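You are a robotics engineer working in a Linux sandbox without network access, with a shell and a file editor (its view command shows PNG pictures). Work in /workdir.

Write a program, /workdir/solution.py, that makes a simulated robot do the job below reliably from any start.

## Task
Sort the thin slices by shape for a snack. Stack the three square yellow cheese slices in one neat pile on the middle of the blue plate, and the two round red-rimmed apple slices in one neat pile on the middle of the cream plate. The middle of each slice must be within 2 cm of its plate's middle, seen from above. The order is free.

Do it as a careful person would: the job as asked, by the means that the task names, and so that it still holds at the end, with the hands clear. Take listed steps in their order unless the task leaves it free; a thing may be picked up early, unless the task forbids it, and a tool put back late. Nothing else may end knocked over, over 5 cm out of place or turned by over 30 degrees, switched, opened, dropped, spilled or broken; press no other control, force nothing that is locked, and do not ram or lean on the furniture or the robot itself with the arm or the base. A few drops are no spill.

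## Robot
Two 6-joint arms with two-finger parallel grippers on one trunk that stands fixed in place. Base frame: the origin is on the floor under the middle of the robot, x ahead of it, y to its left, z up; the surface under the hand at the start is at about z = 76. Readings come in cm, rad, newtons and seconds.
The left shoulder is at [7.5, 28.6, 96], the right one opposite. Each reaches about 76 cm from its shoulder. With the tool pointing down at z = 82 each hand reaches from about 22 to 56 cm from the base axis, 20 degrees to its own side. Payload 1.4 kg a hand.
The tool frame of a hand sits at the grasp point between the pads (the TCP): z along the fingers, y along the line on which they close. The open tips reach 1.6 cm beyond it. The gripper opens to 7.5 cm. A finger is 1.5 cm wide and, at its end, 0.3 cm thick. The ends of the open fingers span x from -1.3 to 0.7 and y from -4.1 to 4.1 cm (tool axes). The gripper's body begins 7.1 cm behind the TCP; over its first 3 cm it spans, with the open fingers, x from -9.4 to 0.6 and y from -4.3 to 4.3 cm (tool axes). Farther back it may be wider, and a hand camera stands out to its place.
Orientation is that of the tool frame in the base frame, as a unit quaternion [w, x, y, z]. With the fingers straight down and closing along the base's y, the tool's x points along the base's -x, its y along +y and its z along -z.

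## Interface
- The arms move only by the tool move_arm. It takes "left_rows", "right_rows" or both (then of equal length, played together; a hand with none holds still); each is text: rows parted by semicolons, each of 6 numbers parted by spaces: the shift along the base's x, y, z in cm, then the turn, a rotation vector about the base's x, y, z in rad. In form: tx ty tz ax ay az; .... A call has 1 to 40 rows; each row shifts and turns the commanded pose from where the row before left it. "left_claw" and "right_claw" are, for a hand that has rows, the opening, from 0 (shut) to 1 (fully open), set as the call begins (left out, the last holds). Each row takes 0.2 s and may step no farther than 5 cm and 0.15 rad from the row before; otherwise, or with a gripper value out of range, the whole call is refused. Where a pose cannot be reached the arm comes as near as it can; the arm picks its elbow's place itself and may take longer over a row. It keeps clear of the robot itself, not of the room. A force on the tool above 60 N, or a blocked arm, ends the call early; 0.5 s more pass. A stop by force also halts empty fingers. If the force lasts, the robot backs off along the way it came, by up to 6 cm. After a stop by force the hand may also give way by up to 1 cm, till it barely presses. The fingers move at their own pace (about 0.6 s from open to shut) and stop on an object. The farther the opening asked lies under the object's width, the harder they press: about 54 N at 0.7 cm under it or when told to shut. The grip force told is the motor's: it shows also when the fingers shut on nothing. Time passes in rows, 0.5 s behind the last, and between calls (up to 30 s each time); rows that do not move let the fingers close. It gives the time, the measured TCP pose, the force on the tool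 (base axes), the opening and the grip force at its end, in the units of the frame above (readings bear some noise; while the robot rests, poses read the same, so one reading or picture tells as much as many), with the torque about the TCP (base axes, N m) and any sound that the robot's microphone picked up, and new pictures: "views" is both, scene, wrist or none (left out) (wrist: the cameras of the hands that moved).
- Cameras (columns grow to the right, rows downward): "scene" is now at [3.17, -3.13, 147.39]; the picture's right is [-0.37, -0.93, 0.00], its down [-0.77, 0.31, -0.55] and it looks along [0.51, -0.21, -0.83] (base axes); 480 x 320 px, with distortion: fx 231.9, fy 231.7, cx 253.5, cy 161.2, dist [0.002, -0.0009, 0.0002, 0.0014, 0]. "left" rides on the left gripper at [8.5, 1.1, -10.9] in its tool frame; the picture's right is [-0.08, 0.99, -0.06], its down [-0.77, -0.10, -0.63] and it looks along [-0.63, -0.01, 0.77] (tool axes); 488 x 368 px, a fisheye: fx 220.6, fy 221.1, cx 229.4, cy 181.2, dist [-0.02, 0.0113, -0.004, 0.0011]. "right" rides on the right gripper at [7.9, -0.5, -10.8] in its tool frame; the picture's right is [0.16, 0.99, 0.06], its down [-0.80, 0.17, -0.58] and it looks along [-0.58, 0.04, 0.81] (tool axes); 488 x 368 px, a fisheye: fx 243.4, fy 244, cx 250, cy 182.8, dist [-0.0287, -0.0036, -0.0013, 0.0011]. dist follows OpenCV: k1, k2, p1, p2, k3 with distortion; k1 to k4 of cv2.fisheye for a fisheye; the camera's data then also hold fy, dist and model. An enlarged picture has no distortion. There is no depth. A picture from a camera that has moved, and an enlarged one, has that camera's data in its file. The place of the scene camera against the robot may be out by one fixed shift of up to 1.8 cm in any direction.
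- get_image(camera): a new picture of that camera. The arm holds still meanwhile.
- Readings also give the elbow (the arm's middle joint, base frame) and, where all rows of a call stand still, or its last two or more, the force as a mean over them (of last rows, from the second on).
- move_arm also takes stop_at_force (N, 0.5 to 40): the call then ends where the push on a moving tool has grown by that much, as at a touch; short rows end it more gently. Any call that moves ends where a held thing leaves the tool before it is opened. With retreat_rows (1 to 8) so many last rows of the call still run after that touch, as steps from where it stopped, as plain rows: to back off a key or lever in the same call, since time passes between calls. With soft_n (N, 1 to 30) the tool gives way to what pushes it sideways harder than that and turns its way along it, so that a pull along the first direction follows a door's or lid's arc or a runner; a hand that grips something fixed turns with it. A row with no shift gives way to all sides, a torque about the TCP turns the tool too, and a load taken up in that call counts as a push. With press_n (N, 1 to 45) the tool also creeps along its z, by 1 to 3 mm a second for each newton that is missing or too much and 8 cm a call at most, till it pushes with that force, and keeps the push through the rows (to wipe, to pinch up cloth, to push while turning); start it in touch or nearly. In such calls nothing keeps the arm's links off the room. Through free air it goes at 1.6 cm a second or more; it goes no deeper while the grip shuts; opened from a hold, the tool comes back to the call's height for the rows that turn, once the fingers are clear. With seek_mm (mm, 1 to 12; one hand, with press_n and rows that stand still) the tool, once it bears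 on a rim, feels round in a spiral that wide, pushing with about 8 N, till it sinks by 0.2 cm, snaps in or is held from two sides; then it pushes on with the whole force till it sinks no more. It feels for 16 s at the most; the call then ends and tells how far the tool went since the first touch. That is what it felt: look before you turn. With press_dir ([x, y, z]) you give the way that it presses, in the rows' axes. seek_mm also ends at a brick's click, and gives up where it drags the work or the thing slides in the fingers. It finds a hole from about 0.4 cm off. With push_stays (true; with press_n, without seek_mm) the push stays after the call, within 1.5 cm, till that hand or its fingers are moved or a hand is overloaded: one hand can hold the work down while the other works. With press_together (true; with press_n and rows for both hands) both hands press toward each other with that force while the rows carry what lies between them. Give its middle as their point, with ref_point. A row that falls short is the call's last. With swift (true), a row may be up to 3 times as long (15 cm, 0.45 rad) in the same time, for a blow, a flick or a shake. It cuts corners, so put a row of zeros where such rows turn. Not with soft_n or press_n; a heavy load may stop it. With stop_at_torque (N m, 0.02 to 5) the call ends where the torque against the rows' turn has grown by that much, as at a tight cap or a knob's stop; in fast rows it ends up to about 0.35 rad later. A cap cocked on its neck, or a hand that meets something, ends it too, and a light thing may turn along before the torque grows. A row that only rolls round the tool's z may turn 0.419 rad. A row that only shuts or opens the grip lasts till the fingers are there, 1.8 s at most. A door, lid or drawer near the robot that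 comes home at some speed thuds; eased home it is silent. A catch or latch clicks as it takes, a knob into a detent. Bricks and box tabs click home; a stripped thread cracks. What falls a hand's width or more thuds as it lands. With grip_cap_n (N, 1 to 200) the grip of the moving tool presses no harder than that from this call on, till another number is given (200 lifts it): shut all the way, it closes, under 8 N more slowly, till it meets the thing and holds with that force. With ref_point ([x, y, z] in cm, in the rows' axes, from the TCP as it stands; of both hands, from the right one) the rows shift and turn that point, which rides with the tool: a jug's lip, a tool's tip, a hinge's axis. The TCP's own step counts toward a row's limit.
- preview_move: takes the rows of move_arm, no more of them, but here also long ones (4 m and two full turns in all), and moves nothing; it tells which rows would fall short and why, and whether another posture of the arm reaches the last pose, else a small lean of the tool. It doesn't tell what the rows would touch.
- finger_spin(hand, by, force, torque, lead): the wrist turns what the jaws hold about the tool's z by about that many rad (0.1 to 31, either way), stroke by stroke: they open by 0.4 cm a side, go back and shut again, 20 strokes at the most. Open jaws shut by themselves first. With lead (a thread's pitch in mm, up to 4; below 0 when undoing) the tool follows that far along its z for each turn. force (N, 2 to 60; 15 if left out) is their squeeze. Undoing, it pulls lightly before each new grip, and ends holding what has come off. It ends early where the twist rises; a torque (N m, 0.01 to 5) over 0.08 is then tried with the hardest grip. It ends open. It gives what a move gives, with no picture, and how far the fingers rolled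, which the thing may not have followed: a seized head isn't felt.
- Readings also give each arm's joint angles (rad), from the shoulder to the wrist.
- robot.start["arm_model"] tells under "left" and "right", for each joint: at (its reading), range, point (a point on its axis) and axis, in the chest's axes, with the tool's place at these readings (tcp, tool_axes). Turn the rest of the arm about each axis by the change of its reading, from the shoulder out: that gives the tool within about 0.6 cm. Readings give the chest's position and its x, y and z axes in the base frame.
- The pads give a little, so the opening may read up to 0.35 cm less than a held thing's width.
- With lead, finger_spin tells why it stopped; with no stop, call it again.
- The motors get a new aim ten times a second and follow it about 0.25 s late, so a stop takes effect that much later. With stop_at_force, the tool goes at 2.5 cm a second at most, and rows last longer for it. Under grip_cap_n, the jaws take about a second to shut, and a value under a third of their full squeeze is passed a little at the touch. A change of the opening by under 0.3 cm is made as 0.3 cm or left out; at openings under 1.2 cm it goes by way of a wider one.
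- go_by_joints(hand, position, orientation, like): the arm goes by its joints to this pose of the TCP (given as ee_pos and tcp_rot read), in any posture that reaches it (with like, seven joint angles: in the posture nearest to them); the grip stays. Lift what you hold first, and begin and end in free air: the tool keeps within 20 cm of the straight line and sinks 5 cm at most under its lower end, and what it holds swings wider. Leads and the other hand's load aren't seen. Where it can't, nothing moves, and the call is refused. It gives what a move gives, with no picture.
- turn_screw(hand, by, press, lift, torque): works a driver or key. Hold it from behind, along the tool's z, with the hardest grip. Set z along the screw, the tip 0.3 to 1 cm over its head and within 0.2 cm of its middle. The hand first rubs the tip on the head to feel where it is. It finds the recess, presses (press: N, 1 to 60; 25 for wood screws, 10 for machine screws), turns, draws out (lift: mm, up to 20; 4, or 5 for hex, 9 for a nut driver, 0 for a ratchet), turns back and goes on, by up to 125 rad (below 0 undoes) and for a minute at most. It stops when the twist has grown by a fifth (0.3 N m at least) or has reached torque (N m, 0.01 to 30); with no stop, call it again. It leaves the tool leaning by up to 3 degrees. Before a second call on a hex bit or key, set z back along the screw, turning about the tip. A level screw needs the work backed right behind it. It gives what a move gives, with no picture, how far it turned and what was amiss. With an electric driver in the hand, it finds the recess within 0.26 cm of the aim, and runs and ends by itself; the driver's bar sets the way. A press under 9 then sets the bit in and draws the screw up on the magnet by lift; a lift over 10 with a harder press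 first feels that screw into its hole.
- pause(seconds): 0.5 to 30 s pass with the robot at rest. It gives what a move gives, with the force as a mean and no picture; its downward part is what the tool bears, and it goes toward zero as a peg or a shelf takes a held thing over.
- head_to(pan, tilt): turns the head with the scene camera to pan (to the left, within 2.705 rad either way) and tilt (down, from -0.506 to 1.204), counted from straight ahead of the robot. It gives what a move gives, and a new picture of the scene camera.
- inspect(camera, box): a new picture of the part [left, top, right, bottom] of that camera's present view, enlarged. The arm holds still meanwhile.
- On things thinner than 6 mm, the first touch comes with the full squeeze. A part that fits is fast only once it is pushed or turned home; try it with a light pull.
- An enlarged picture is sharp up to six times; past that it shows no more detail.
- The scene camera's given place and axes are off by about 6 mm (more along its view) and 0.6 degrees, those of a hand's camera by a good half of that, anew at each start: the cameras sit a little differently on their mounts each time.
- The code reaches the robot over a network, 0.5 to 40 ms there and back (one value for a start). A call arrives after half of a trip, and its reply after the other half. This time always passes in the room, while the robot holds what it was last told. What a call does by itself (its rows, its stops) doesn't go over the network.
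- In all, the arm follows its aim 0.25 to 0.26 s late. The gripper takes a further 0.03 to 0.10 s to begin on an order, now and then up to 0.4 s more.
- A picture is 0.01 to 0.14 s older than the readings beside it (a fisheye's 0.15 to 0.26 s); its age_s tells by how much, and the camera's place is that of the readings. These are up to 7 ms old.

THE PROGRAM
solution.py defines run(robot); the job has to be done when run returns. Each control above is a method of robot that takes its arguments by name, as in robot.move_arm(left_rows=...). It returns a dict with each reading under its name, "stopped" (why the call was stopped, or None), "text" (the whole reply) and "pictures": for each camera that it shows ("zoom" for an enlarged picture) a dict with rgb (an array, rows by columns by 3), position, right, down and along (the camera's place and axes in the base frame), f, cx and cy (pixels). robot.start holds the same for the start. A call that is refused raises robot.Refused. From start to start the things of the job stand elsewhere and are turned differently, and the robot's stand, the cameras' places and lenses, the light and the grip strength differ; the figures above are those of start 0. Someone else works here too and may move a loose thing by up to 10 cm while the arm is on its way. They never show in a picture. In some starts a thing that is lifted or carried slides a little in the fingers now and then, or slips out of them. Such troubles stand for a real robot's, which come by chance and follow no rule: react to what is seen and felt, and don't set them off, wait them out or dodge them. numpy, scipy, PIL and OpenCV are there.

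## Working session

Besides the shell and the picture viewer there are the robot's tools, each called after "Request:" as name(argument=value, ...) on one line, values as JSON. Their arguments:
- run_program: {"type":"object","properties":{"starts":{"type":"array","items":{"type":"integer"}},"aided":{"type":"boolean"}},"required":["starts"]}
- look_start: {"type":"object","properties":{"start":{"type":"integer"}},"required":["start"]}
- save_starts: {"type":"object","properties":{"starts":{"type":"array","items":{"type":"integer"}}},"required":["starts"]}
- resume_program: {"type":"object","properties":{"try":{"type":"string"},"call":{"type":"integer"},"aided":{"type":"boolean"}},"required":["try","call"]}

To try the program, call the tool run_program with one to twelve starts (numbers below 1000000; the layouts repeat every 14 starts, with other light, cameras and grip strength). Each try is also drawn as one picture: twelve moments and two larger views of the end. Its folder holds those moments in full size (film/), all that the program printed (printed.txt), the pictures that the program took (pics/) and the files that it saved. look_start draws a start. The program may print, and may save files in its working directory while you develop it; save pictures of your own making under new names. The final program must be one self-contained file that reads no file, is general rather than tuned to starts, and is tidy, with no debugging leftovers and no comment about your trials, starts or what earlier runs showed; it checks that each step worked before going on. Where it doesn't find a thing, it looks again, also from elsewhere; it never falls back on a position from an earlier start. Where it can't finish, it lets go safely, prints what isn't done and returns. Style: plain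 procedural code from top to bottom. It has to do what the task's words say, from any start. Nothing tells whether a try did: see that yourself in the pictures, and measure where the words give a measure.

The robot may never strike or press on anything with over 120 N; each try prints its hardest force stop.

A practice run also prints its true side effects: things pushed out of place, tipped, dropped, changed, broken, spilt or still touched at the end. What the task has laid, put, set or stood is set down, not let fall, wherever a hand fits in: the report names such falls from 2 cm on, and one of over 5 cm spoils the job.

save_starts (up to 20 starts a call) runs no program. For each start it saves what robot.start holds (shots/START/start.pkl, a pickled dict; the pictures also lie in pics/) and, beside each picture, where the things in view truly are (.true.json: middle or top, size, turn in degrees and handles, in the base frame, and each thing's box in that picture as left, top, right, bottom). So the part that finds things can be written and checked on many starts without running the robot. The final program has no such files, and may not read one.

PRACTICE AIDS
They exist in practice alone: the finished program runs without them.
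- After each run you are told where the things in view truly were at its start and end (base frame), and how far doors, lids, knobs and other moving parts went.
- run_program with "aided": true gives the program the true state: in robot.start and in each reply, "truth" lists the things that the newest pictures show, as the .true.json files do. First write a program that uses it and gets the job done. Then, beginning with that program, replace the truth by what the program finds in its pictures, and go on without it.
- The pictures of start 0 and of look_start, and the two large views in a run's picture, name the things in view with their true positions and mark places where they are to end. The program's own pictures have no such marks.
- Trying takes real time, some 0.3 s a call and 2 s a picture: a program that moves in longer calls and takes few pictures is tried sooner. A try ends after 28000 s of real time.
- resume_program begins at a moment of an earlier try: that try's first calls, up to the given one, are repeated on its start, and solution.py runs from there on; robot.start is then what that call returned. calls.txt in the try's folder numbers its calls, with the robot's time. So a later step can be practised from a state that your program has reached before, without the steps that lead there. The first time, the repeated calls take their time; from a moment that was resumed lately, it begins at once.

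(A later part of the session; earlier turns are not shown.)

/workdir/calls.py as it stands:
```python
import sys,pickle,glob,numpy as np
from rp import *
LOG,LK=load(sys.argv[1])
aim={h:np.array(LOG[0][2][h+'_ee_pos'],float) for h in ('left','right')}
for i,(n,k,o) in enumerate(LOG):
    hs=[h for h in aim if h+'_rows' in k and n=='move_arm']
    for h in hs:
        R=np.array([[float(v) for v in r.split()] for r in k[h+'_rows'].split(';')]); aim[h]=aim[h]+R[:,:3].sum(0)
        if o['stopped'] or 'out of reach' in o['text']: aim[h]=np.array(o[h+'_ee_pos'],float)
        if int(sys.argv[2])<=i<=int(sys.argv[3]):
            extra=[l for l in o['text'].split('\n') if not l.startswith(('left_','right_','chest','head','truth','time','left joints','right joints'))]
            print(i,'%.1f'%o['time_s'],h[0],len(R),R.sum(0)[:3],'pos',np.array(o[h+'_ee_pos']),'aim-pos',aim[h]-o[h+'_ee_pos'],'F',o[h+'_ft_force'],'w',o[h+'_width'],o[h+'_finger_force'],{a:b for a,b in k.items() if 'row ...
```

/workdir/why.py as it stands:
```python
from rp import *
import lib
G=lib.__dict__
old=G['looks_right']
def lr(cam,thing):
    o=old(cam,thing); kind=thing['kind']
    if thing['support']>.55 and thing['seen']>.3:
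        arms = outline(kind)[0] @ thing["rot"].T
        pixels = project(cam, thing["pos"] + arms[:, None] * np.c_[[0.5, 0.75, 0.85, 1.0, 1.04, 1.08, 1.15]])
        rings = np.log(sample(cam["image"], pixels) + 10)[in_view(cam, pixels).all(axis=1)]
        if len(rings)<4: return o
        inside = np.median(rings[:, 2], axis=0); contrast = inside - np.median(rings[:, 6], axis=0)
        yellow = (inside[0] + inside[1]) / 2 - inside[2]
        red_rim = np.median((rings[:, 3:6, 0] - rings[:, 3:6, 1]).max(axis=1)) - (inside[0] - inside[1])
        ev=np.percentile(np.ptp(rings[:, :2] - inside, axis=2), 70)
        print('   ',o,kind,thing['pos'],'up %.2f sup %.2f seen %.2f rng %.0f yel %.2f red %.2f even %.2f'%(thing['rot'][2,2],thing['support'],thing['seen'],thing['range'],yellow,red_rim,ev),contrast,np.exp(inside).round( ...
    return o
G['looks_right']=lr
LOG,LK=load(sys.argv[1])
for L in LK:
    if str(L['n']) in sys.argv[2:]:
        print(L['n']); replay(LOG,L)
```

```bash
cd /workdir && sed -n 1,32p runs/018_start11/printed.txt | cut -c1-330; python3 why.py 018_start11 48 53 57 60; python3 rp.py 018_start11 48 53 57 67 full
```

```text
SURVEY 4 ap(39.5,-6.3,0.90 y0 t0 s1.00 v1.0 r78) cr(53.5,-9.9,1.83 y0 t0 s1.00 v1.0 r85) ap(41.4,11.7,0.90 y0 t0 s0.97 v1.0 r79) bl(56.7,12.3,1.83 y0 t0 s0.98 v1.0 r87) ch(41.5,22.0,0.80 y152 t0 s1.00 v1.0 r81) ch(33.3,7.9,0.80 y61 t0 s1.00 v1.0 r75) ch(38.7,-17.4,0.80 y83 t0 s0.98 v1.0 r80)
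PLAN 2.5s ('right', 'ap(39.5,-6.3,0.90 y0 t0 s1.00 v1.0 r78)', 'cost 1.2 hd 15 pitch 20 puthd 15', None)
 look 7 19s r tip [39.1  -6.7   7.72] hd 15 pt 19 off -76.87 skew [-2.89  0.39] w 7.51 0.0N 
       ch(33.5,8.1,0.80 y62 t0 s1.00 v0.7 r26) ap(40.2,-5.8,0.78 y0 t0 s1.00 v1.0 r21) ch(39.6,-16.7,0.89 y84 t0 s1.00 v1.0 r21) ch(41.4,22.4,0.80 y153 t0 s1.00 v1.0 r39) ap(41.5,12.2,0.90 y0 t0 s0.98 v1.0 r31) cr(54.3,-9.1,1.83 y0 t0 s1.00 v0.8 r31)
PLAN 0.6s ('right', 'ap(40.2,-5.8,0.78 y0 t0 s1.00 v1.0 r21)', 'cost 1.2 hd 15 pitch 20 puthd 15', None)
 look 12 26s r tip [39.9  -5.94  1.61] hd 15 pt 20 off -76.78 skew [-2.84  0.51] w 7.51 0.1N 
       ap(40.3,-6.0,0.83 y0 t0 s1.00 v1.0 r16) ch(39.6,-16.8,0.86 y84 t0 s0.97 v0.9 r16) ch(33.6,8.2,0.80 y62 t0 s1.00 v0.6 r22) ch(41.8,22.7,0.80 y153 t0 s1.00 v0.7 r36) cr(54.5,-9.3,1.81 y0 t0 s1.00 v0.7 r27) ap(41.7,12.2,0.95 y0 t0 s0.95 v1.0 r28)
 look 16 30s r tip [40.05 -5.98  0.26] hd 15 pt 20 off -76.74 skew [-2.63  0.64] w 7.51 0.1N 
       ch(39.6,-16.8,0.85 y84 t0 s1.00 v0.9 r15) ap(40.3,-6.0,0.85 y0 t0 s1.00 v1.0 r15) ch(33.7,8.4,0.80 y62 t0 s1.00 v0.5 r21) ch(42.2,23.0,0.80 y65 t0 s1.00 v0.7 r37) cr(54.6,-9.3,1.83 y0 t0 s1.00 v0.7 r27)
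 fingers 20 0.0 -> 6.05 6.6
 look 21 36s r tip [40.06 -6.    0.23] hd 15 pt 20 off -76.78 skew [-2.68  0.52] w 6.05 6.0N ('held', array([0.2 , 0.  , 1.22]), array([-2.78,  0.52]))
       ch(39.6,-16.8,0.83 y84 t0 s1.00 v0.9 r15) ap(41.8,12.3,0.95 y0 t0 s0.95 v1.0 r28) ch(42.2,22.7,0.80 y65 t0 s1.00 v0.7 r37) ch(33.6,8.2,0.80 y62 t0 s1.00 v0.5 r21) cr(54.5,-9.3,1.82 y0 t0 s1.00 v0.7 r27)
 look 26 45s r tip [54.3  -9.15  4.87] hd 14 pt 20 off -76.86 skew [-2.49  1.64] w 6.05 6.1N ('held', array([0.2 , 0.  , 1.22]), array([-2.82, -0.19]))
       bl(57.3,12.9,1.83 y0 t0 s1.00 v0.6 r32) cr(54.6,-9.8,1.78 y0 t0 s1.00 v0.8 r18)
 look 30 51s r tip [54.26 -9.86  2.09] hd 15 pt 20 off -76.86 skew [-2.07  1.66] w 6.05 6.7N ('held', array([0.2 , 0.  , 1.22]), array([-2.38, -0.01]))
       cr(54.7,-9.8,1.83 y0 t0 s0.97 v0.8 r16)
 fingers 36 1.0 -> 7.45 0.0
 look 40 63s r tip [54.35 -9.96  6.25] hd 15 pt 19 off -76.93 skew [-2.12  1.68] w 7.45 0.2N 
       ap(54.7,-9.8,1.27 y0 t0 s1.00 v1.0 r19) cr(54.6,-9.7,1.81 y0 t0 s1.00 v0.9 r19) bl(57.5,13.3,1.83 y0 t0 s1.00 v0.6 r34)
 TIDY True apple [ 0.02 -0.04  1.29] yaw 0
SURVEY 45 ap(53.0,-9.8,2.00 y0 t0 s1.00 v1.0 r86) ap(41.4,11.7,0.90 y0 t0 s0.98 v1.0 r79) cr(53.5,-9.9,1.83 y0 t0 s1.00 v1.0 r85) bl(56.7,12.3,1.83 y0 t0 s0.98 v1.0 r87) ch(41.5,22.0,0.80 y152 t0 s1.00 v1.0 r81) ch(33.3,7.9,0.80 y61 t0 s1.00 v1.0 r75) ch(38.7,-17.4,0.80 y83 t0 s1.00 v1.0 r80)
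PLAN 1.7s ('right', 'ap(41.4,11.7,0.90 y0 t0 s0.98 v1.0 r79)', 'cost 1.6 hd 45 pitch 25 puthd 45', None)
 look 48 83s r tip [41.67 11.32  7.6 ] hd 44 pt 25 off -77.11 skew [-3.2  0.6] w 7.45 0.1N 
       ap(41.5,12.5,0.92 y0 t0 s1.00 v1.0 r20) ch(41.2,22.4,0.99 y154 t0 s1.00 v0.9 r27) ch(33.8,8.9,0.80 y152 t0 s1.00 v0.6 r19) bl(56.7,13.3,1.83 y0 t0 s0.84 v0.9 r30)
PLAN 0.4s ('right', 'ap(41.5,12.5,0.92 y0 t0 s1.00 v1.0 r20)', 'cost 1.7 hd 45 pitch 25 puthd 30', None)
 look 53 89s r tip [41.36 12.26  1.91] hd 45 pt 25 off -76.97 skew [-3.49  0.08] w 7.45 0.2N 
       ap(41.6,12.6,0.95 y0 t0 s1.00 v1.0 r16) ch(33.5,8.5,0.80 y62 t0 s0.95 v0.6 r11) cr(57.0,13.7,1.76 y0 t0 s1.00 v0.7 r28)
 look 57 94s r tip [41.44 12.43  0.16] hd 45 pt 25 off -77.05 skew [-3.45  0.04] w 7.45 0.0N 
       ap(41.7,12.4,0.96 y0 t0 s1.00 v1.0 r15) ch(33.7,8.4,0.80 y62 t0 s0.93 v0.7 r10) cr(57.1,13.5,1.77 y0 t0 s0.96 v0.7 r27)
 fingers 59 0.0 -> 6.29 1.4
 look 60 98s r tip [41.35 12.41  0.07] hd 45 pt 25 off -77.03 skew [-3.38 -0.07] w 6.29 2.1N ('held', array([0.19, 0.  , 1.02]), array([-0.83,  0.26]))
       ch(33.7,8.3,0.80 y62 t0 s0.93 v0.7 r10) cr(57.2,13.5,1.81 y0 t0 s0.97 v0.7 r27)
48
    True apple [41.33 12.61  1.13] up 1.00 sup 1.00 seen 1.00 rng 20 yel 0.31 red 0.33 even 0.01 [0.82 0.99 0.86] [162. 159. 117.]
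    True cheese [41.09 22.54  1.39] up 1.00 sup 1.00 seen 0.89 rng 27 yel 0.44 red 0.03 even 0.04 [0.59 0.61 0.4 ] [168. 160. 106.]
    True cheese [33.68 10.06 -0.81] up 1.00 sup 1.00 seen 0.58 rng 19 yel 0.49 red 0.04 even 0.01 [0.56 0.6  0.34] [157. 150.  94.]
    True cheese [33.4   8.73  0.85] up 1.00 sup 1.00 seen 0.52 rng 17 yel 0.49 red 0.04 even 0.01 [0.54 0.57 0.3 ] [157. 150.  94.]
    True blue [56.75 13.56  1.64] up 1.00 sup 0.84 seen 0.87 rng 30 yel -0.13 red 0.16 even 0.06 [0.04 0.22 0.48] [112. 125. 135.]
    False cream [56.84 13.62  1.59] up 1.00 sup 0.89 seen 0.88 rng 30 yel -0.13 red 0.16 even 0.06 [0.05 0.22 0.48] [112. 125. 135.]
    True cheese [40.47 20.79  2.7 ] up 1.00 sup 1.00 seen 0.89 rng 25 yel 0.43 red 0.02 even 0.04 [0.59 0.61 0.43] [167. 159. 106.]
    False cheese [41.1  21.89  1.45] up 1.00 sup 0.74 seen 0.91 rng 26 yel 0.46 red 0.03 even 0.04 [0.71 0.74 0.49] [166. 159. 102.]
    False blue [55.93 12.63  2.2 ] up 1.00 sup 0.59 seen 0.88 rng 29 yel -0.15 red 0.17 even 0.08 [0.02 0.2  0.47] [111. 125. 137.]
53
    True apple [41.58 12.6   0.81] up 1.00 sup 1.00 seen 1.00 rng 16 yel 0.31 red 0.25 even 0.01 [0.74 0.89 0.75] [153. 151. 111.]
    True apple [41.58 12.6   0.81] up 1.00 sup 1.00 seen 1.00 rng 16 yel 0.31 red 0.25 even 0.01 [0.74 0.89 0.75] [153. 151. 111.]
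    True cheese [33.47  8.38  0.93] up 1.00 sup 0.95 seen 0.59 rng 11 yel 0.47 red 0.04 even 0.02 [0.49 0.53 0.28] [156. 149.  95.]
    True cheese [33.47  8.38  0.93] up 1.00 sup 0.95 seen 0.59 rng 11 yel 0.47 red 0.04 even 0.02 [0.49 0.53 0.28] [156. 149.  95.]
    True cream [57.03 13.68  1.49] up 1.00 sup 1.00 seen 0.74 rng 28 yel -0.05 red 0.08 even 0.11 [0.16 0.26 0.41] [146. 157. 159.]
    False blue [56.67 13.51  1.62] up 1.00 sup 0.98 seen 0.75 rng 27 yel -0.05 red 0.08 even 0.09 [0.16 0.26 0.41] [146. 157. 159.]
    False cheese [33.79  9.64 -0.15] up 1.00 sup 0.81 seen 0.75 rng 13 yel 0.47 red 0.04 even 0.03 [0.51 0.54 0.28] [155. 149.  95.]
    False cheese [33.77  9.61 -0.13] up 1.00 sup 0.81 seen 0.75 rng 13 yel 0.47 red 0.04 even 0.03 [0.51 0.54 0.28] [155. 148.  95.]
    False cheese [31.57 34.54  3.27] up 1.00 sup 0.59 seen 1.00 rng 33 yel -0.01 red 0.03 even 0.01 [0.35 0.38 0.41] [232. 245. 240.]
57
    True apple [41.68 12.42  1.03] up 1.00 sup 1.00 seen 1.00 rng 15 yel 0.32 red 0.19 even 0.01 [0.65 0.86 0.74] [143. 140. 103.]
    True apple [41.68 12.42  1.03] up 1.00 sup 1.00 seen 1.00 rng 15 yel 0.32 red 0.19 even 0.01 [0.65 0.86 0.74] [143. 140. 103.]
    True cheese [33.7   8.43  0.79] up 1.00 sup 0.93 seen 0.66 rng 10 yel 0.46 red 0.05 even 0.03 [0.51 0.55 0.3 ] [157. 151.  97.]
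    True cheese [33.71  8.45  0.76] up 1.00 sup 0.93 seen 0.66 rng 10 yel 0.46 red 0.05 even 0.03 [0.51 0.56 0.31] [157. 151.  97.]
    True cream [57.1  13.5   1.83] up 1.00 sup 0.96 seen 0.70 rng 27 yel -0.03 red 0.07 even 0.25 [0.16 0.24 0.37] [161. 173. 172.]
    False blue [57.09 13.49  1.83] up 1.00 sup 0.96 seen 0.70 rng 27 yel -0.03 red 0.07 even 0.24 [0.16 0.25 0.37] [162. 173. 172.]
    True cheese [33.91  9.45  0.15] up 1.00 sup 0.86 seen 0.77 rng 11 yel 0.48 red 0.04 even 0.05 [0.48 0.51 0.23] [156. 149.  94.]
    False cheese [34.04  9.69 -0.14] up 1.00 sup 0.76 seen 0.80 rng 11 yel 0.48 red 0.04 even 0.05 [0.5  0.52 0.25] [157. 149.  95.]
    False cheese [49.75  8.37  3.01] up 1.00 sup 0.66 seen 0.55 rng 18 yel -0.03 red -0.01 even 0.02 [0.82 0.86 0.97] [151. 160. 160.]
    False cream [60.2  32.49  1.99] up 1.00 sup 0.67 seen 0.77 rng 41 yel 0.16 red -0.01 even 0.02 [0.14 0.13 0.11] [140. 135. 117.]
60
    True apple [41.66 12.7   0.83] up 1.00 sup 1.00 seen 0.75 rng 15 yel 0.31 red 0.13 even 0.01 [0.56 0.76 0.63] [136. 134.  99.]
    True apple [41.77 12.83  0.72] up 1.00 sup 1.00 seen 0.75 rng 16 yel 0.31 red 0.15 even 0.01 [0.57 0.77 0.63] [136. 134.  99.]
    True cheese [33.69  8.43  0.66] up 1.00 sup 0.93 seen 0.67 rng 10 yel 0.46 red 0.05 even 0.03 [0.51 0.55 0.3 ] [154. 148.  95.]
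    True cheese [33.68  8.41  0.7 ] up 1.00 sup 0.93 seen 0.67 rng 10 yel 0.46 red 0.04 even 0.03 [0.51 0.56 0.3 ] [153. 148.  95.]
    True cream [57.18 13.52  1.76] up 1.00 sup 0.97 seen 0.70 rng 27 yel -0.02 red 0.05 even 0.16 [0.15 0.23 0.36] [160. 171. 169.]
    False blue [57.13 13.5   1.76] up 1.00 sup 0.98 seen 0.69 rng 27 yel -0.03 red 0.05 even 0.16 [0.15 0.22 0.36] [159. 170. 169.]
    True cheese [33.92  9.5   0.02] up 1.00 sup 0.84 seen 0.80 rng 11 yel 0.48 red 0.04 even 0.05 [0.48 0.51 0.22] [153. 147.  93.]
    True cheese [33.92  9.51  0.02] up 1.00 sup 0.82 seen 0.80 rng 11 yel 0.48 red 0.04 even 0.04 [0.48 0.5  0.22] [153. 147.  93.]
    False cream [60.82 33.76  1.59] up 1.00 sup 0.81 seen 0.52 rng 42 yel 0.16 red -0.01 even 0.01 [0.03 0.04 0.06] [138. 135. 116.]
    False cheese [49.31  8.    3.19] up 1.00 sup 0.56 seen 0.64 rng 18 yel -0.03 red -0.00 even 0.02 [0.74 0.65 0.64] [148. 158. 158.]
```

View /workdir/o.png

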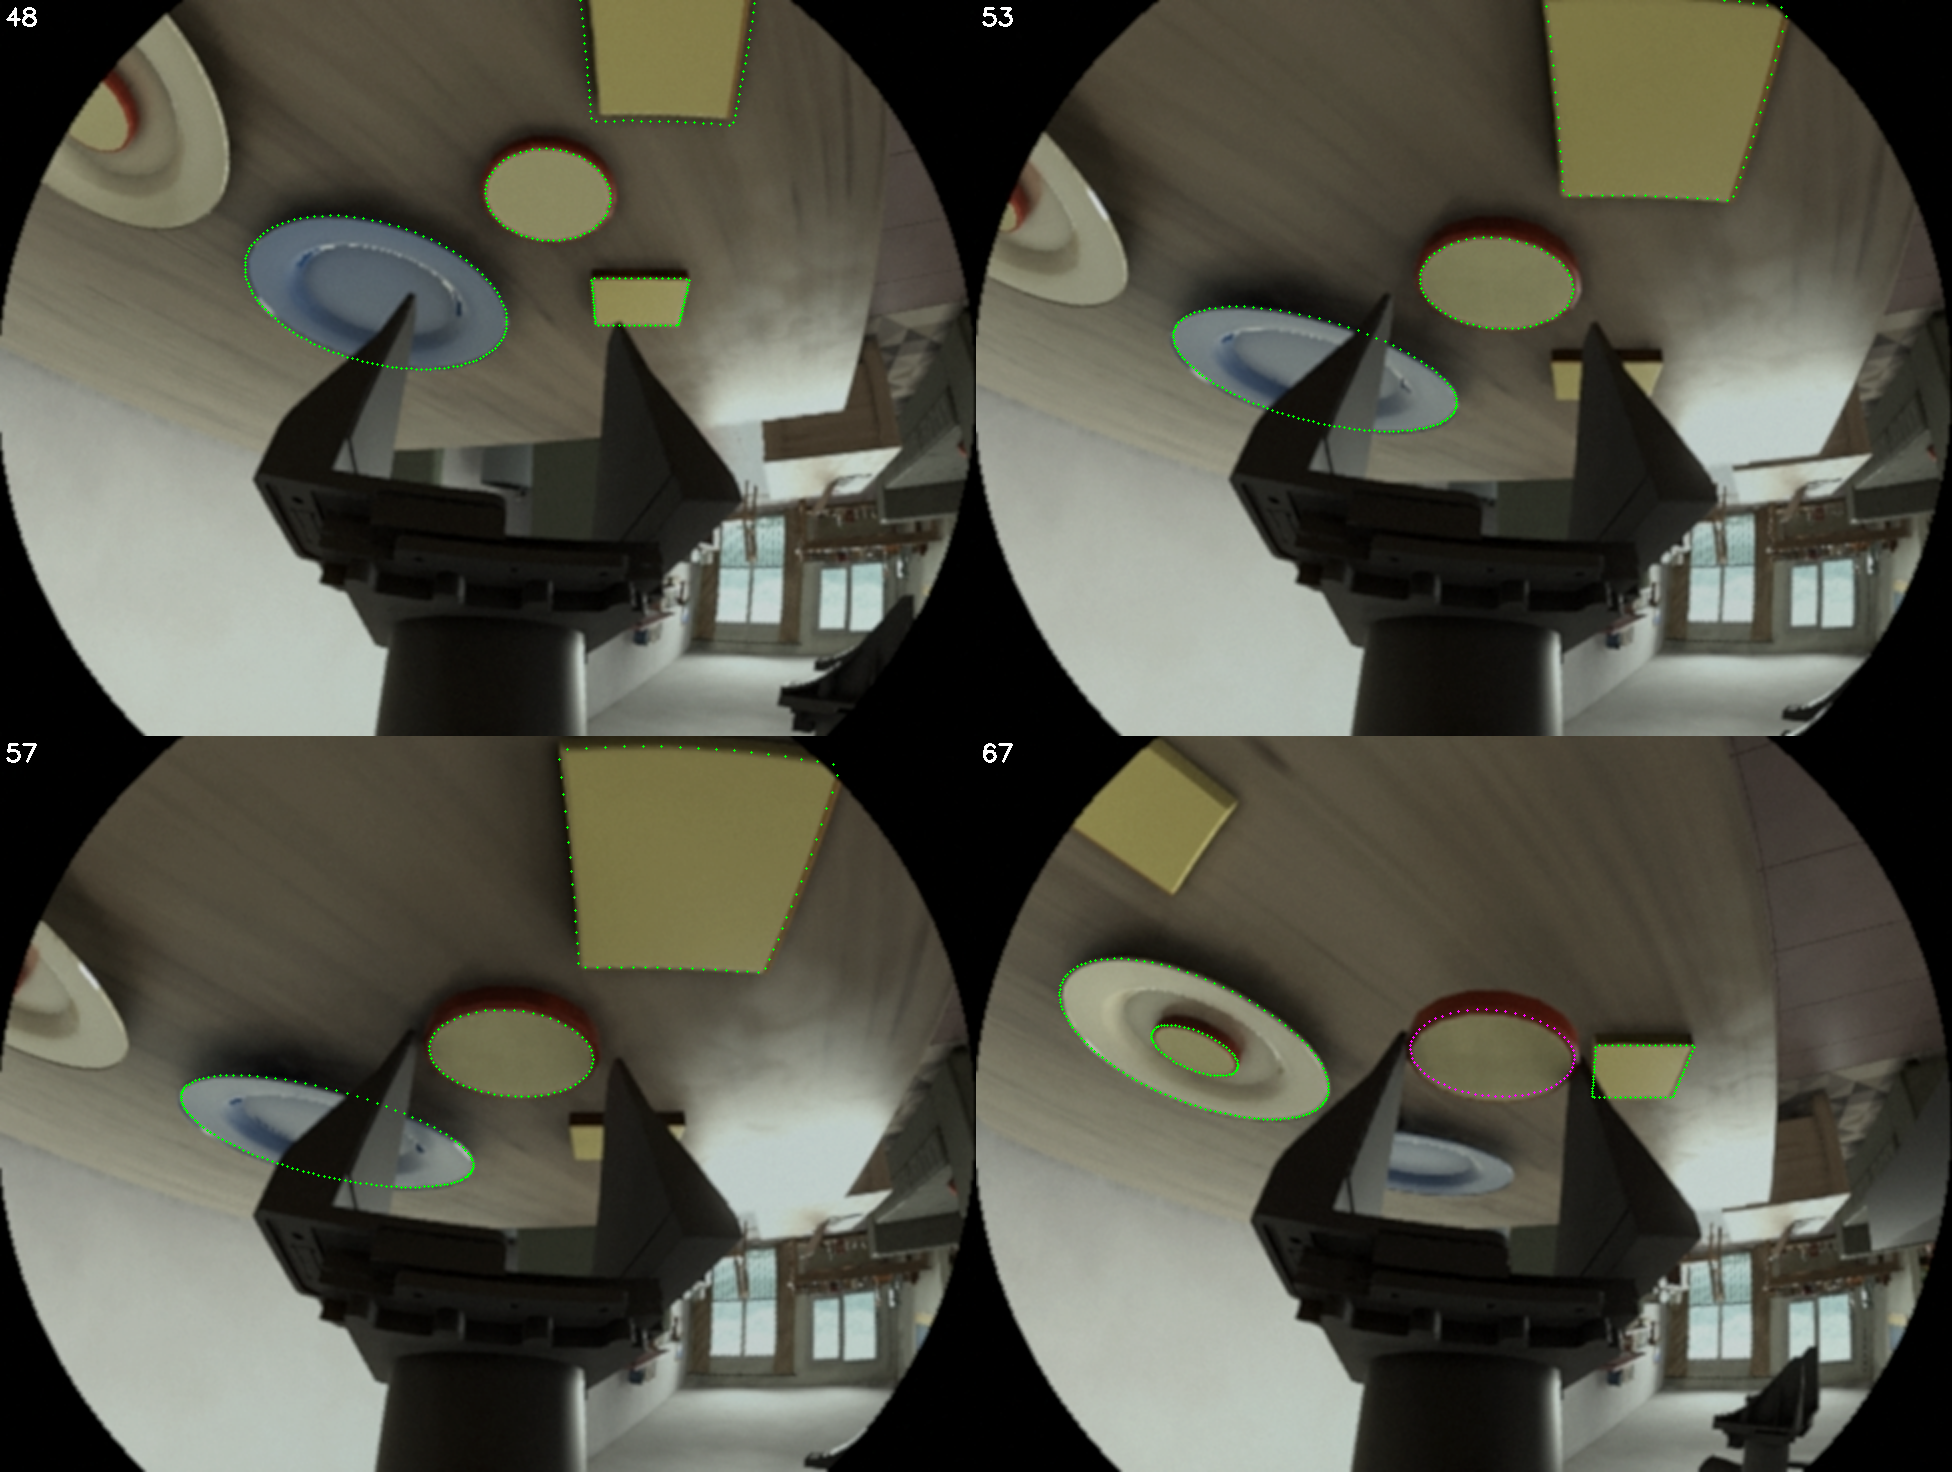

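```bash
cd /workdir && cat ev.py; grep -nE -A1 "look (2[0-4][0-9]) " runs/018_start9/printed.txt | cut -c1-260; python3 rp.py 018_start9 158 163 173 234; ls runs/018_start9 runs/018_start9/film | head -40
```

```text
# replay looks and surveys against truth
from rp import *
import lib,collections
from multiprocessing import Pool
cv2.setNumThreads(1)
def tr(reply):
    out=[]
    for t in reply.get('truth',[]):
        k='cheese' if 'cheese' in t['name'] else 'apple' if 'apple' in t['name'] else 'plate'
        out.append(dict(kind=k,pos=np.array([*t['centre'][:2],t['foot_top_z'][1]]),rot=turn(np.radians(t['yaw'])*UP),foot=t['foot_top_z'][0],tilt=t['tilt']))
    return out
def one(run):
    LOG,LK=load(run); z=min(t['foot'] for t in tr(LOG[0][2])); ev=[]
    def judge(tag,n,cam,T,out,heldpos=None):
        for t in T: t['pos'][2]-=z
        if heldpos is not None: T=[t for t in T if t['kind']=='plate' or np.linalg.norm(t['pos']-heldpos)>1.6]
        tops=[t for t in T if t['kind']=='plate' or not any(o['kind']!='plate' and apart(o['pos'],t['pos'])<3 and o['pos'][2]>t['pos'][2] for o in T)]
        hit=set()
        for f in out:
            k=f['kind'] if f['kind'] in SLICES else 'plate'
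            c=[(apart(t['pos'],f['pos']),i) for i,t in enumerate(tops) if t['kind']==k]
            if not c or min(c)[0]>(3 if f['range']<FAR else 6): ev.append((tag,'false',f['kind'],run,n,f['support'])); continue
            t=tops[min(c)[1]]; hit.add(min(c)[1])
            if tag=='head' or (f['range']<23 and f['seen']>.8):
                if k=='cheese' and abs(np.sin(yaw_of(t['rot'])-yaw_of(f['rot'])))>.5: ev.append((tag,'yaw',k,run,n,f['pos'][2]-t['pos'][2]))
                else: ev.append((tag,'ok',f['kind']+('-pile' if k!='plate' and t['pos'][2]>1.1 else ''),run,n,f['pos'][2]-(t['pos'][2] if k!='plate' else 1.83)))
        for i,t in enumerate(tops):
            if i in hit: continue
            P=t['pos']+outline('blue' if t['kind']=='plate' else t['kind'])[0]@t['rot'].T
            if in_view(cam,project(cam,P)).mean()>(.97 if t['kind']!='plate' else .75) and (tag=='head' or (np.linalg.norm(t['pos']-cam['position'])<22 and (heldpos is None or t['kind']=='plate'))): ev.append((tag,'miss',t['kind'],run,n,t['pos'][2]))
    held=None
    for L in LK:
        if L['before']['held'] and 'shown' in L['before']['held'] and held: L['before']['held']=held
        else: p0=L['before']['held'] and L['before']['held']['pos']
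        arm,out,cam=replay(LOG,L); held=arm['held']
        if held: ev.append(('held','ok' if np.linalg.norm(held['pos']-p0)<.45 else 'drift',held['kind'],run,L['n'],np.linalg.norm(held['pos']-p0)))
        judge('hand',L['n'],cam,tr(LOG[L['n']][2]),[t for t in out if t['fresh']],in_world(tool_pose(arm),held)['pos'] if held else None)
    for i,(n,k,o) in enumerate(LOG):
        if n=='inspect':
            class R:
                head_to=lambda **k: LOG[i-1][2]
                inspect=lambda **k: o
            cam=camera_of(o['pictures']['zoom']); cam['position']=cam['position']-z*UP
            judge('head',i,cam,tr(o),survey(R,[],[],[(0,0)]))
    return ev
if __name__=='__main__':
    runs=[d[5:] for a in sys.argv[1:] for d in sorted(glob.glob(f'runs/{a}*'))]
    with Pool(2) as p: E=sum(p.map(one,runs,1),[])
    G=collections.defaultdict(list)
    for e in E: G[e[:3]].append(e[3:])
    for k in sorted(G):
        v=np.array([e[2] for e in G[k]])
        print(k,len(v),'mean %.2f sd %.2f min %.2f max %.2f'%(v.mean(),v.std(),v.min(),v.max()) if k[1]=='ok' else ' '.join('%s:%d(%.2f)'%(e[0].replace('_start','/'),e[1],e[2]) for e in G[k][:22]))
124: look 219 317s l tip [23.35  4.46  8.2 ] hd 6 pt -12 off -76.80 skew [-3.52 -1.95] w 7.51 0.0N 
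125-       ch(24.1,2.5,0.80 y3 t0 s1.00 v1.0 r22)
--
127: look 222 324s l tip [24.16  2.99  7.49] hd -87 pt -8 off -76.56 skew [-4.88 -2.16] w 7.51 0.1N 
128-       ch(24.7,2.2,0.79 y2 t0 s0.98 v1.0 r21)
--
130: look 227 330s l tip [24.73  2.87  1.79] hd -88 pt -11 off -76.49 skew [-3.95 -1.98] w 7.51 0.0N 
131-       ch(24.5,2.8,0.79 y2 t0 s0.97 v1.0 r15)
132: look 230 333s l tip [24.51  3.61  1.63] hd -88 pt -10 off -76.54 skew [-3.64 -1.86] w 7.51 0.1N 
133-       ch(24.6,2.8,0.85 y3 t0 s1.00 v1.0 r15)
134: look 234 338s l tip [24.53  3.76  0.24] hd -87 pt -11 off -76.51 skew [-2.89 -1.87] w 7.51 0.0N 
135-       ch(24.5,2.9,0.78 y3 t0 s0.98 v1.0 r14)
--
137: look 237 342s l tip [24.56  3.66  0.1 ] hd -87 pt -11 off -76.51 skew [-2.89 -1.87] w 5.74 8.4N ('held', array([-0.08,  0.  ,  1.22]), array([-1.82, -0.87]))
138-       
139: look 242 353s l tip [52.75 19.45  5.11] hd -105 pt -13 off -76.32 skew [-0.12 -0.32] w 5.74 8.1N ('held', array([-0.08,  0.  ,  1.22]), array([0.2 , 0.69]))
140-       ch(42.0,24.4,0.93 y16 t0 s0.97 v1.0 r22) bl(53.6,17.5,1.75 y0 t0 s0.97 v0.8 r18)
141: look 246 360s l tip [53.77 18.24  1.88] hd -106 pt -11 off -76.29 skew [-0.12 -0.14] w 5.74 7.3N ('held', array([-0.08,  0.  ,  1.22]), array([-1.46, -0.63]))
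142-       ch(42.0,24.1,0.86 y16 t0 s0.94 v1.0 r21) bl(53.6,17.1,1.79 y0 t0 s0.96 v0.8 r15)
runs/018_start9:
calls.txt
film
film.png
log0.z
log1.z
pics
printed.txt
solution.py

runs/018_start9/film:
00_0s.png
01_32s.png
02_66s.png
03_90s.png
04_131s.png
05_184s.png
06_248s.png
07_327s.png
08_435s.png
09_495s.png
10_502s.png
11_560s.png
```

View /workdir/o.png

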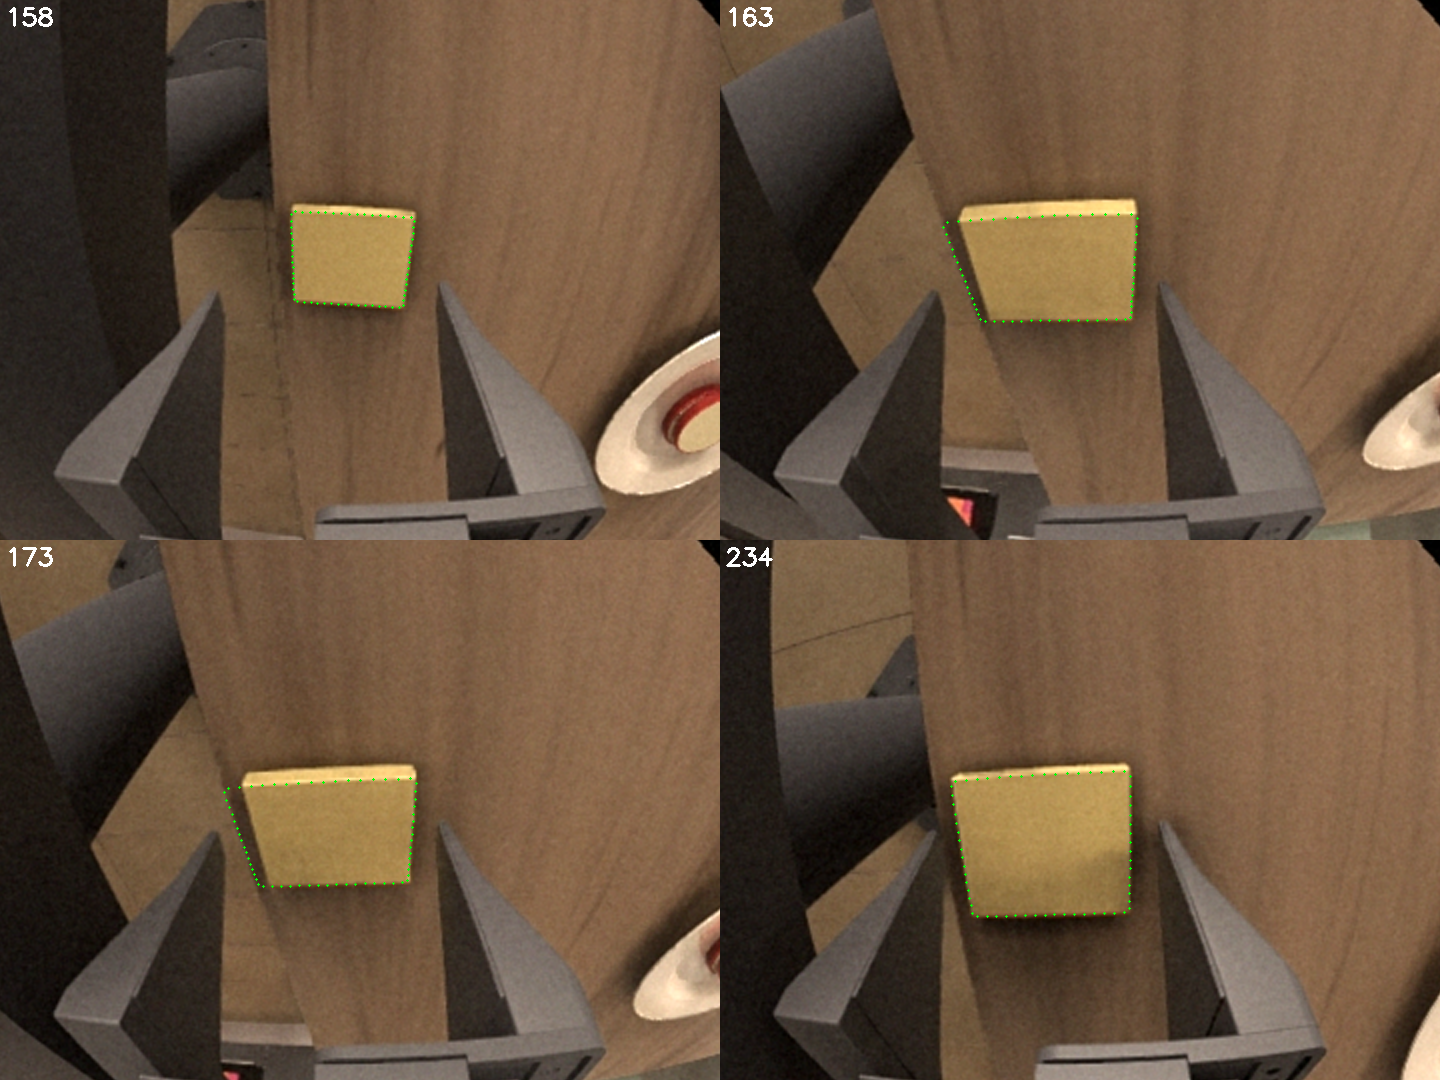

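```bash
cd /workdir && grep -nE -A1 "look (1[2-4][0-9]) |SURVEY 1[25]" runs/018_start9/printed.txt | cut -c1-330; python3 calls.py 018_start9 136 146; python3 why.py 018_start9 134 138; python3 rp.py 018_start9 129 130 134 135 138 full
```

```text
68: look 126 190s l tip [31.14 28.17  7.27] hd -11 pt -9 off -76.36 skew [-0.79 -2.19] w 7.51 0.1N 
69-       ch(23.4,4.4,0.80 y93 t0 s1.00 v0.5 r31) ch(33.2,26.6,0.82 y164 t0 s0.94 v1.0 r21)
--
71: look 131 195s l tip [32.55 26.92  1.78] hd -16 pt -9 off -76.28 skew [-0.71 -3.33] w 7.51 0.1N 
72-       ch(33.2,26.7,0.79 y164 t0 s1.00 v1.0 r16)
73: look 135 200s l tip [32.54 26.98  0.17] hd -16 pt -10 off -76.26 skew [-0.5  -3.44] w 7.51 0.0N 
74-       ch(33.1,26.8,0.79 y164 t0 s1.00 v1.0 r14)
--
76: look 138 204s l tip [32.32 27.    0.04] hd -16 pt -10 off -76.26 skew [-0.5  -3.44] w 5.18 3.5N ('held', array([0.16, 0.  , 1.17]), array([-0.74, -0.06]))
77-       
--
82:SURVEY 150 ch(40.5,25.0,0.80 y20 t0 s1.00 v1.0 r82) ap(53.2,-2.0,2.00 y0 t0 s1.00 v1.0 r85) ch(23.8,4.5,0.80 y7 t0 s1.00 v1.0 r72) cr(52.5,-2.1,1.83 y0 t0 s1.00 v1.0 r84) bl(52.6,18.9,1.83 y0 t0 s0.94 v1.0 r86) ch(39.9,-20.3,0.80 y52 t0 s1.00 v1.0 r81)
83-   preview left hand would fall short: row 9 (row 9: the arm would meet the robot's body; short by 2.7 cm and 0.0 rad; another posture of the arm reaches the last pose)
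136 202.7 l 1 [0. 0. 0.] pos [33.25 26.73 78.05] aim-pos [-0.13 -0.09 -0.15] F [-2.8, 0.5, 1.3] w 5.18 3.7 {'left_claw': 0.0, 'grip_cap_n': 5} 
137 203.4 l 1 [0. 0. 0.] pos [33.25 26.73 78.05] aim-pos [-0.13 -0.09 -0.15] F [-2.8, 0.2, 1.3] w 5.18 3.6  
138 204.1 l 1 [0. 0. 0.] pos [33.25 26.73 78.05] aim-pos [-0.13 -0.09 -0.15] F [-2.8, 0.5, 1.4] w 5.18 3.5 {'views': 'wrist'} 
139 206.4 l 6 [ 0.47 -0.07  1.56] pos [33.49 26.7  79.08] aim-pos [ 0.1  -0.13  0.38] F [0.5, -0.1, -2.6] w 5.18 3.5  
140 207.5 l 3 [-0.22  0.14  0.32] pos [33.5  26.69 79.41] aim-pos [-0.14  0.02  0.37] F [5.6, -1.2, -3.0] w 5.18 3.9  
141 209.0 l 5 [-0.07 -0.04  2.7 ] pos [33.12 26.77 81.94] aim-pos [ 0.18 -0.1   0.53] F [-0.2, 1.0, -2.1] w 5.18 3.7  
142 212.4 l 20 [19.42 -7.46  0.01] pos [45.35 22.05 83.  ] aim-pos [0. 0. 0.] F [4.0, -0.4, 0.0] w 3.18 0.1  ['stopped in row 12 (left hand): the held thing left the tool; the commanded pose is now the measured one']
143 213.6 l 1 [0. 0. 0.] pos [45.36 22.11 82.98] aim-pos [-0.01 -0.06  0.02] F [-0.6, -0.2, -0.9] w 7.47 0.1 {'left_claw': 1.0} 
144 214.3 l 1 [0. 0. 0.] pos [45.36 22.11 82.98] aim-pos [-0.01 -0.06  0.02] F [0.8, -0.2, 0.2] w 7.47 0.0  
145 215.8 l 5 [ 0.16 -0.01  1.58] pos [45.23 22.12 83.74] aim-pos [ 0.28 -0.08  0.84] F [-4.0, 1.0, -2.5] w 7.47 0.2  
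146 216.9 l 3 [ 0.12 -0.01  0.54] pos [45.56 22.09 84.56] aim-pos [ 0.07 -0.06  0.56] F [6.3, -1.2, -0.6] w 7.47 0.0  
138
    True cheese [33.11 26.81  0.73] up 1.00 sup 0.97 seen 0.62 rng 14 yel 0.59 red 0.07 even 0.02 [0.6  0.67 0.51] [163. 136.  83.]
    True cheese [33.15 26.79  0.61] up 1.00 sup 0.97 seen 0.62 rng 14 yel 0.59 red 0.07 even 0.02 [0.61 0.68 0.52] [164. 136.  83.]
```

View /workdir/o.png

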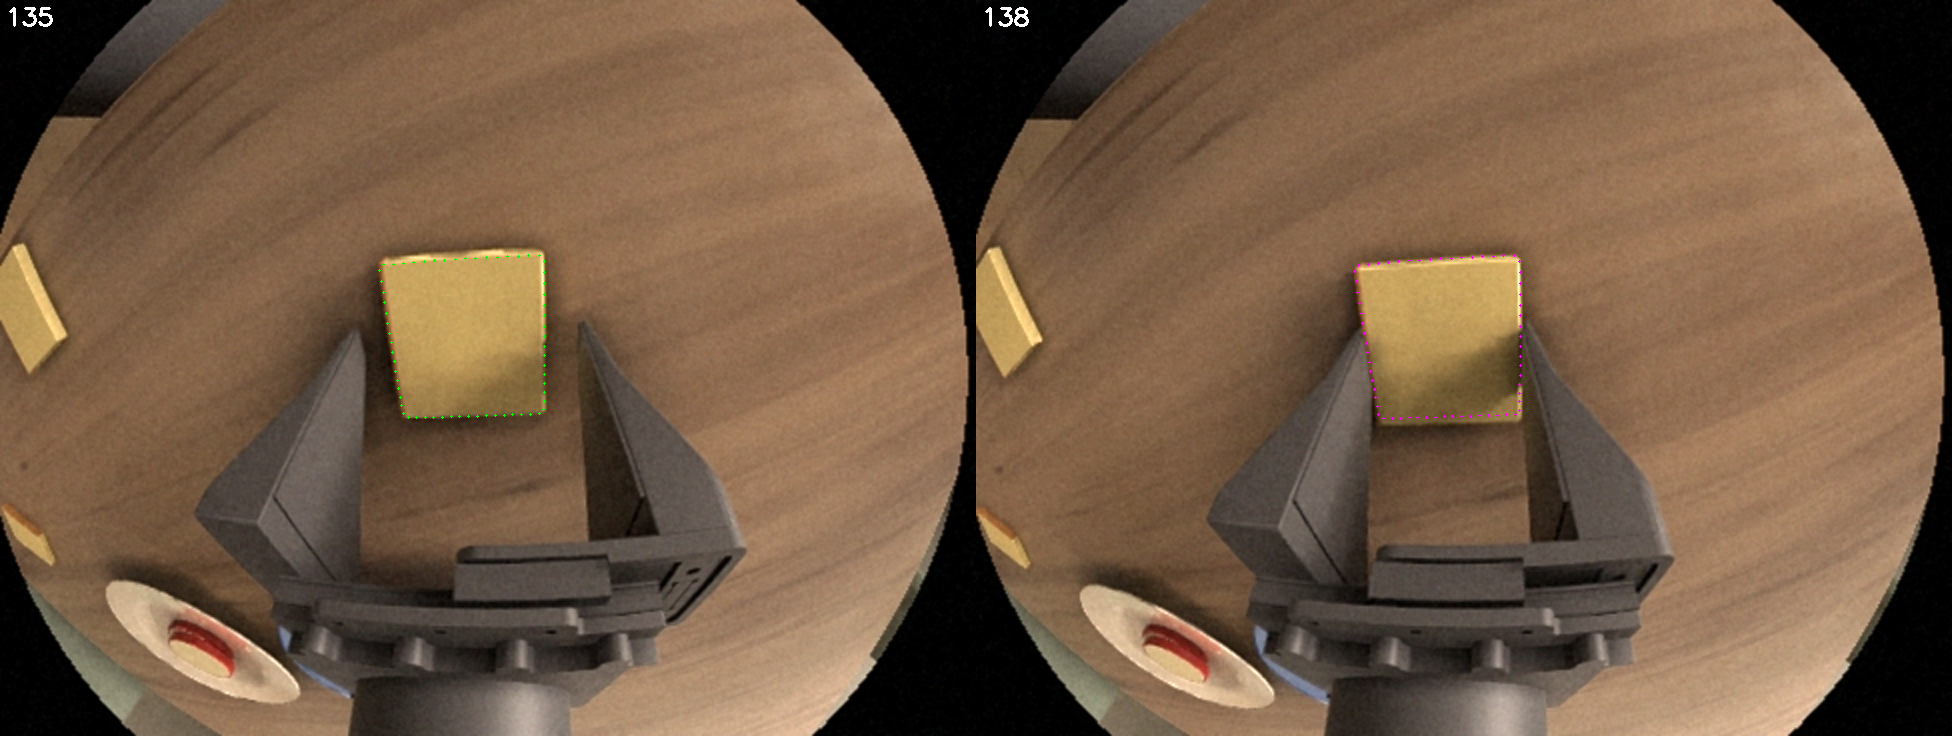

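```bash
cd /workdir && cat ed.py lib.py | head -60; cp -r src old/src_v4; time OMP_NUM_THREADS=1 python3 ev.py 013 016 018
```

```text
def sub(f,a,b):
    s=open(f).read(); assert s.count(a)==1,(f,a,s.count(a)); open(f,'w').write(s.replace(a,b))
A,B,Cc,D,E,F='src/a_head.py','src/b_vision.py','src/c_arm.py','src/d_look.py','src/e_plan.py','src/f_job.py'
import glob
for f in sorted(glob.glob('/workdir/src/*.py')): exec(compile(open(f).read(),f,'exec'))
import pickle,json
np.set_printoptions(precision=2,suppress=True,linewidth=220)
def truth(s):
    seen={}
    for c in ['scene','left','right']:
        for t in json.load(open(f'/workdir/shots/{s}/pics/000_{c}.true.json'))['things']:
            seen[tuple(t['centre'])]=t
    return conv(seen.values())
def conv(ts):
    out=[]; ts=list(ts)
    pl=sorted([t for t in ts if 'plate' in t['name']],key=lambda t:-t['centre'][1])
    for t in ts:
        k='cheese' if 'cheese' in t['name'] else 'apple' if 'apple' in t['name'] else ('blue' if t is pl[0] else 'cream')
        out.append(dict(kind=k,pos=np.array([*t['centre'][:2],t['foot_top_z'][1]]),rot=turn(np.radians(t['yaw'])*UP)))
    return out
def draw(cam,things,k=2,col=(0,255,0),im=None):
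    if im is None: im=cv2.resize(cam['rgb'][:,:,::-1],None,fx=k,fy=k,interpolation=cv2.INTER_CUBIC)
    for t in things:
        P=t['pos']+outline(t['kind'])[0]@t['rot'].T
        for p in project(cam,P): cv2.circle(im,tuple(np.round((p+.5)*k-.5).astype(int).tolist()),1,col,-1)
    return im
def tool(r,h):
    q=r[h+'_tcp_rot']; return np.array(r[h+'_ee_pos'],float),Rotation.from_quat([*q[1:],q[0]]).as_matrix()multiprocessing.pool.RemoteTraceback: 
"""
Traceback (most recent call last):
  File "/workdir/ev.py", line 13, in one
    LOG,LK=load(run); z=min(t['foot'] for t in tr(LOG[0][2])); ev=[]
           ~~~~^^^^^
  File "/workdir/rp.py", line 6, in load
    return pickle.loads(zlib.decompress(b''.join(open(f,'rb').read() for f in z))) if z else pickle.load(open(d+'/log.pkl','rb'))
                                                                                                         ~~~~^^^^^^^^^^^^^^^^^^^
FileNotFoundError: [Errno 2] No such file or directory: '/workdir/runs/013_start10/log.pkl'
"""

The above exception was the direct cause of the following exception:

Traceback (most recent call last):
  File "/workdir/ev.py", line 48, in <module>
    with Pool(2) as p: E=sum(p.map(one,runs,1),[])
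                             ~~~~~^^^^^^^^^^^^
FileNotFoundError: [Errno 2] No such file or directory: '/workdir/runs/013_start10/log.pkl'

real	3m21.100s
user	6m5.003s
sys	0m1.077s
```

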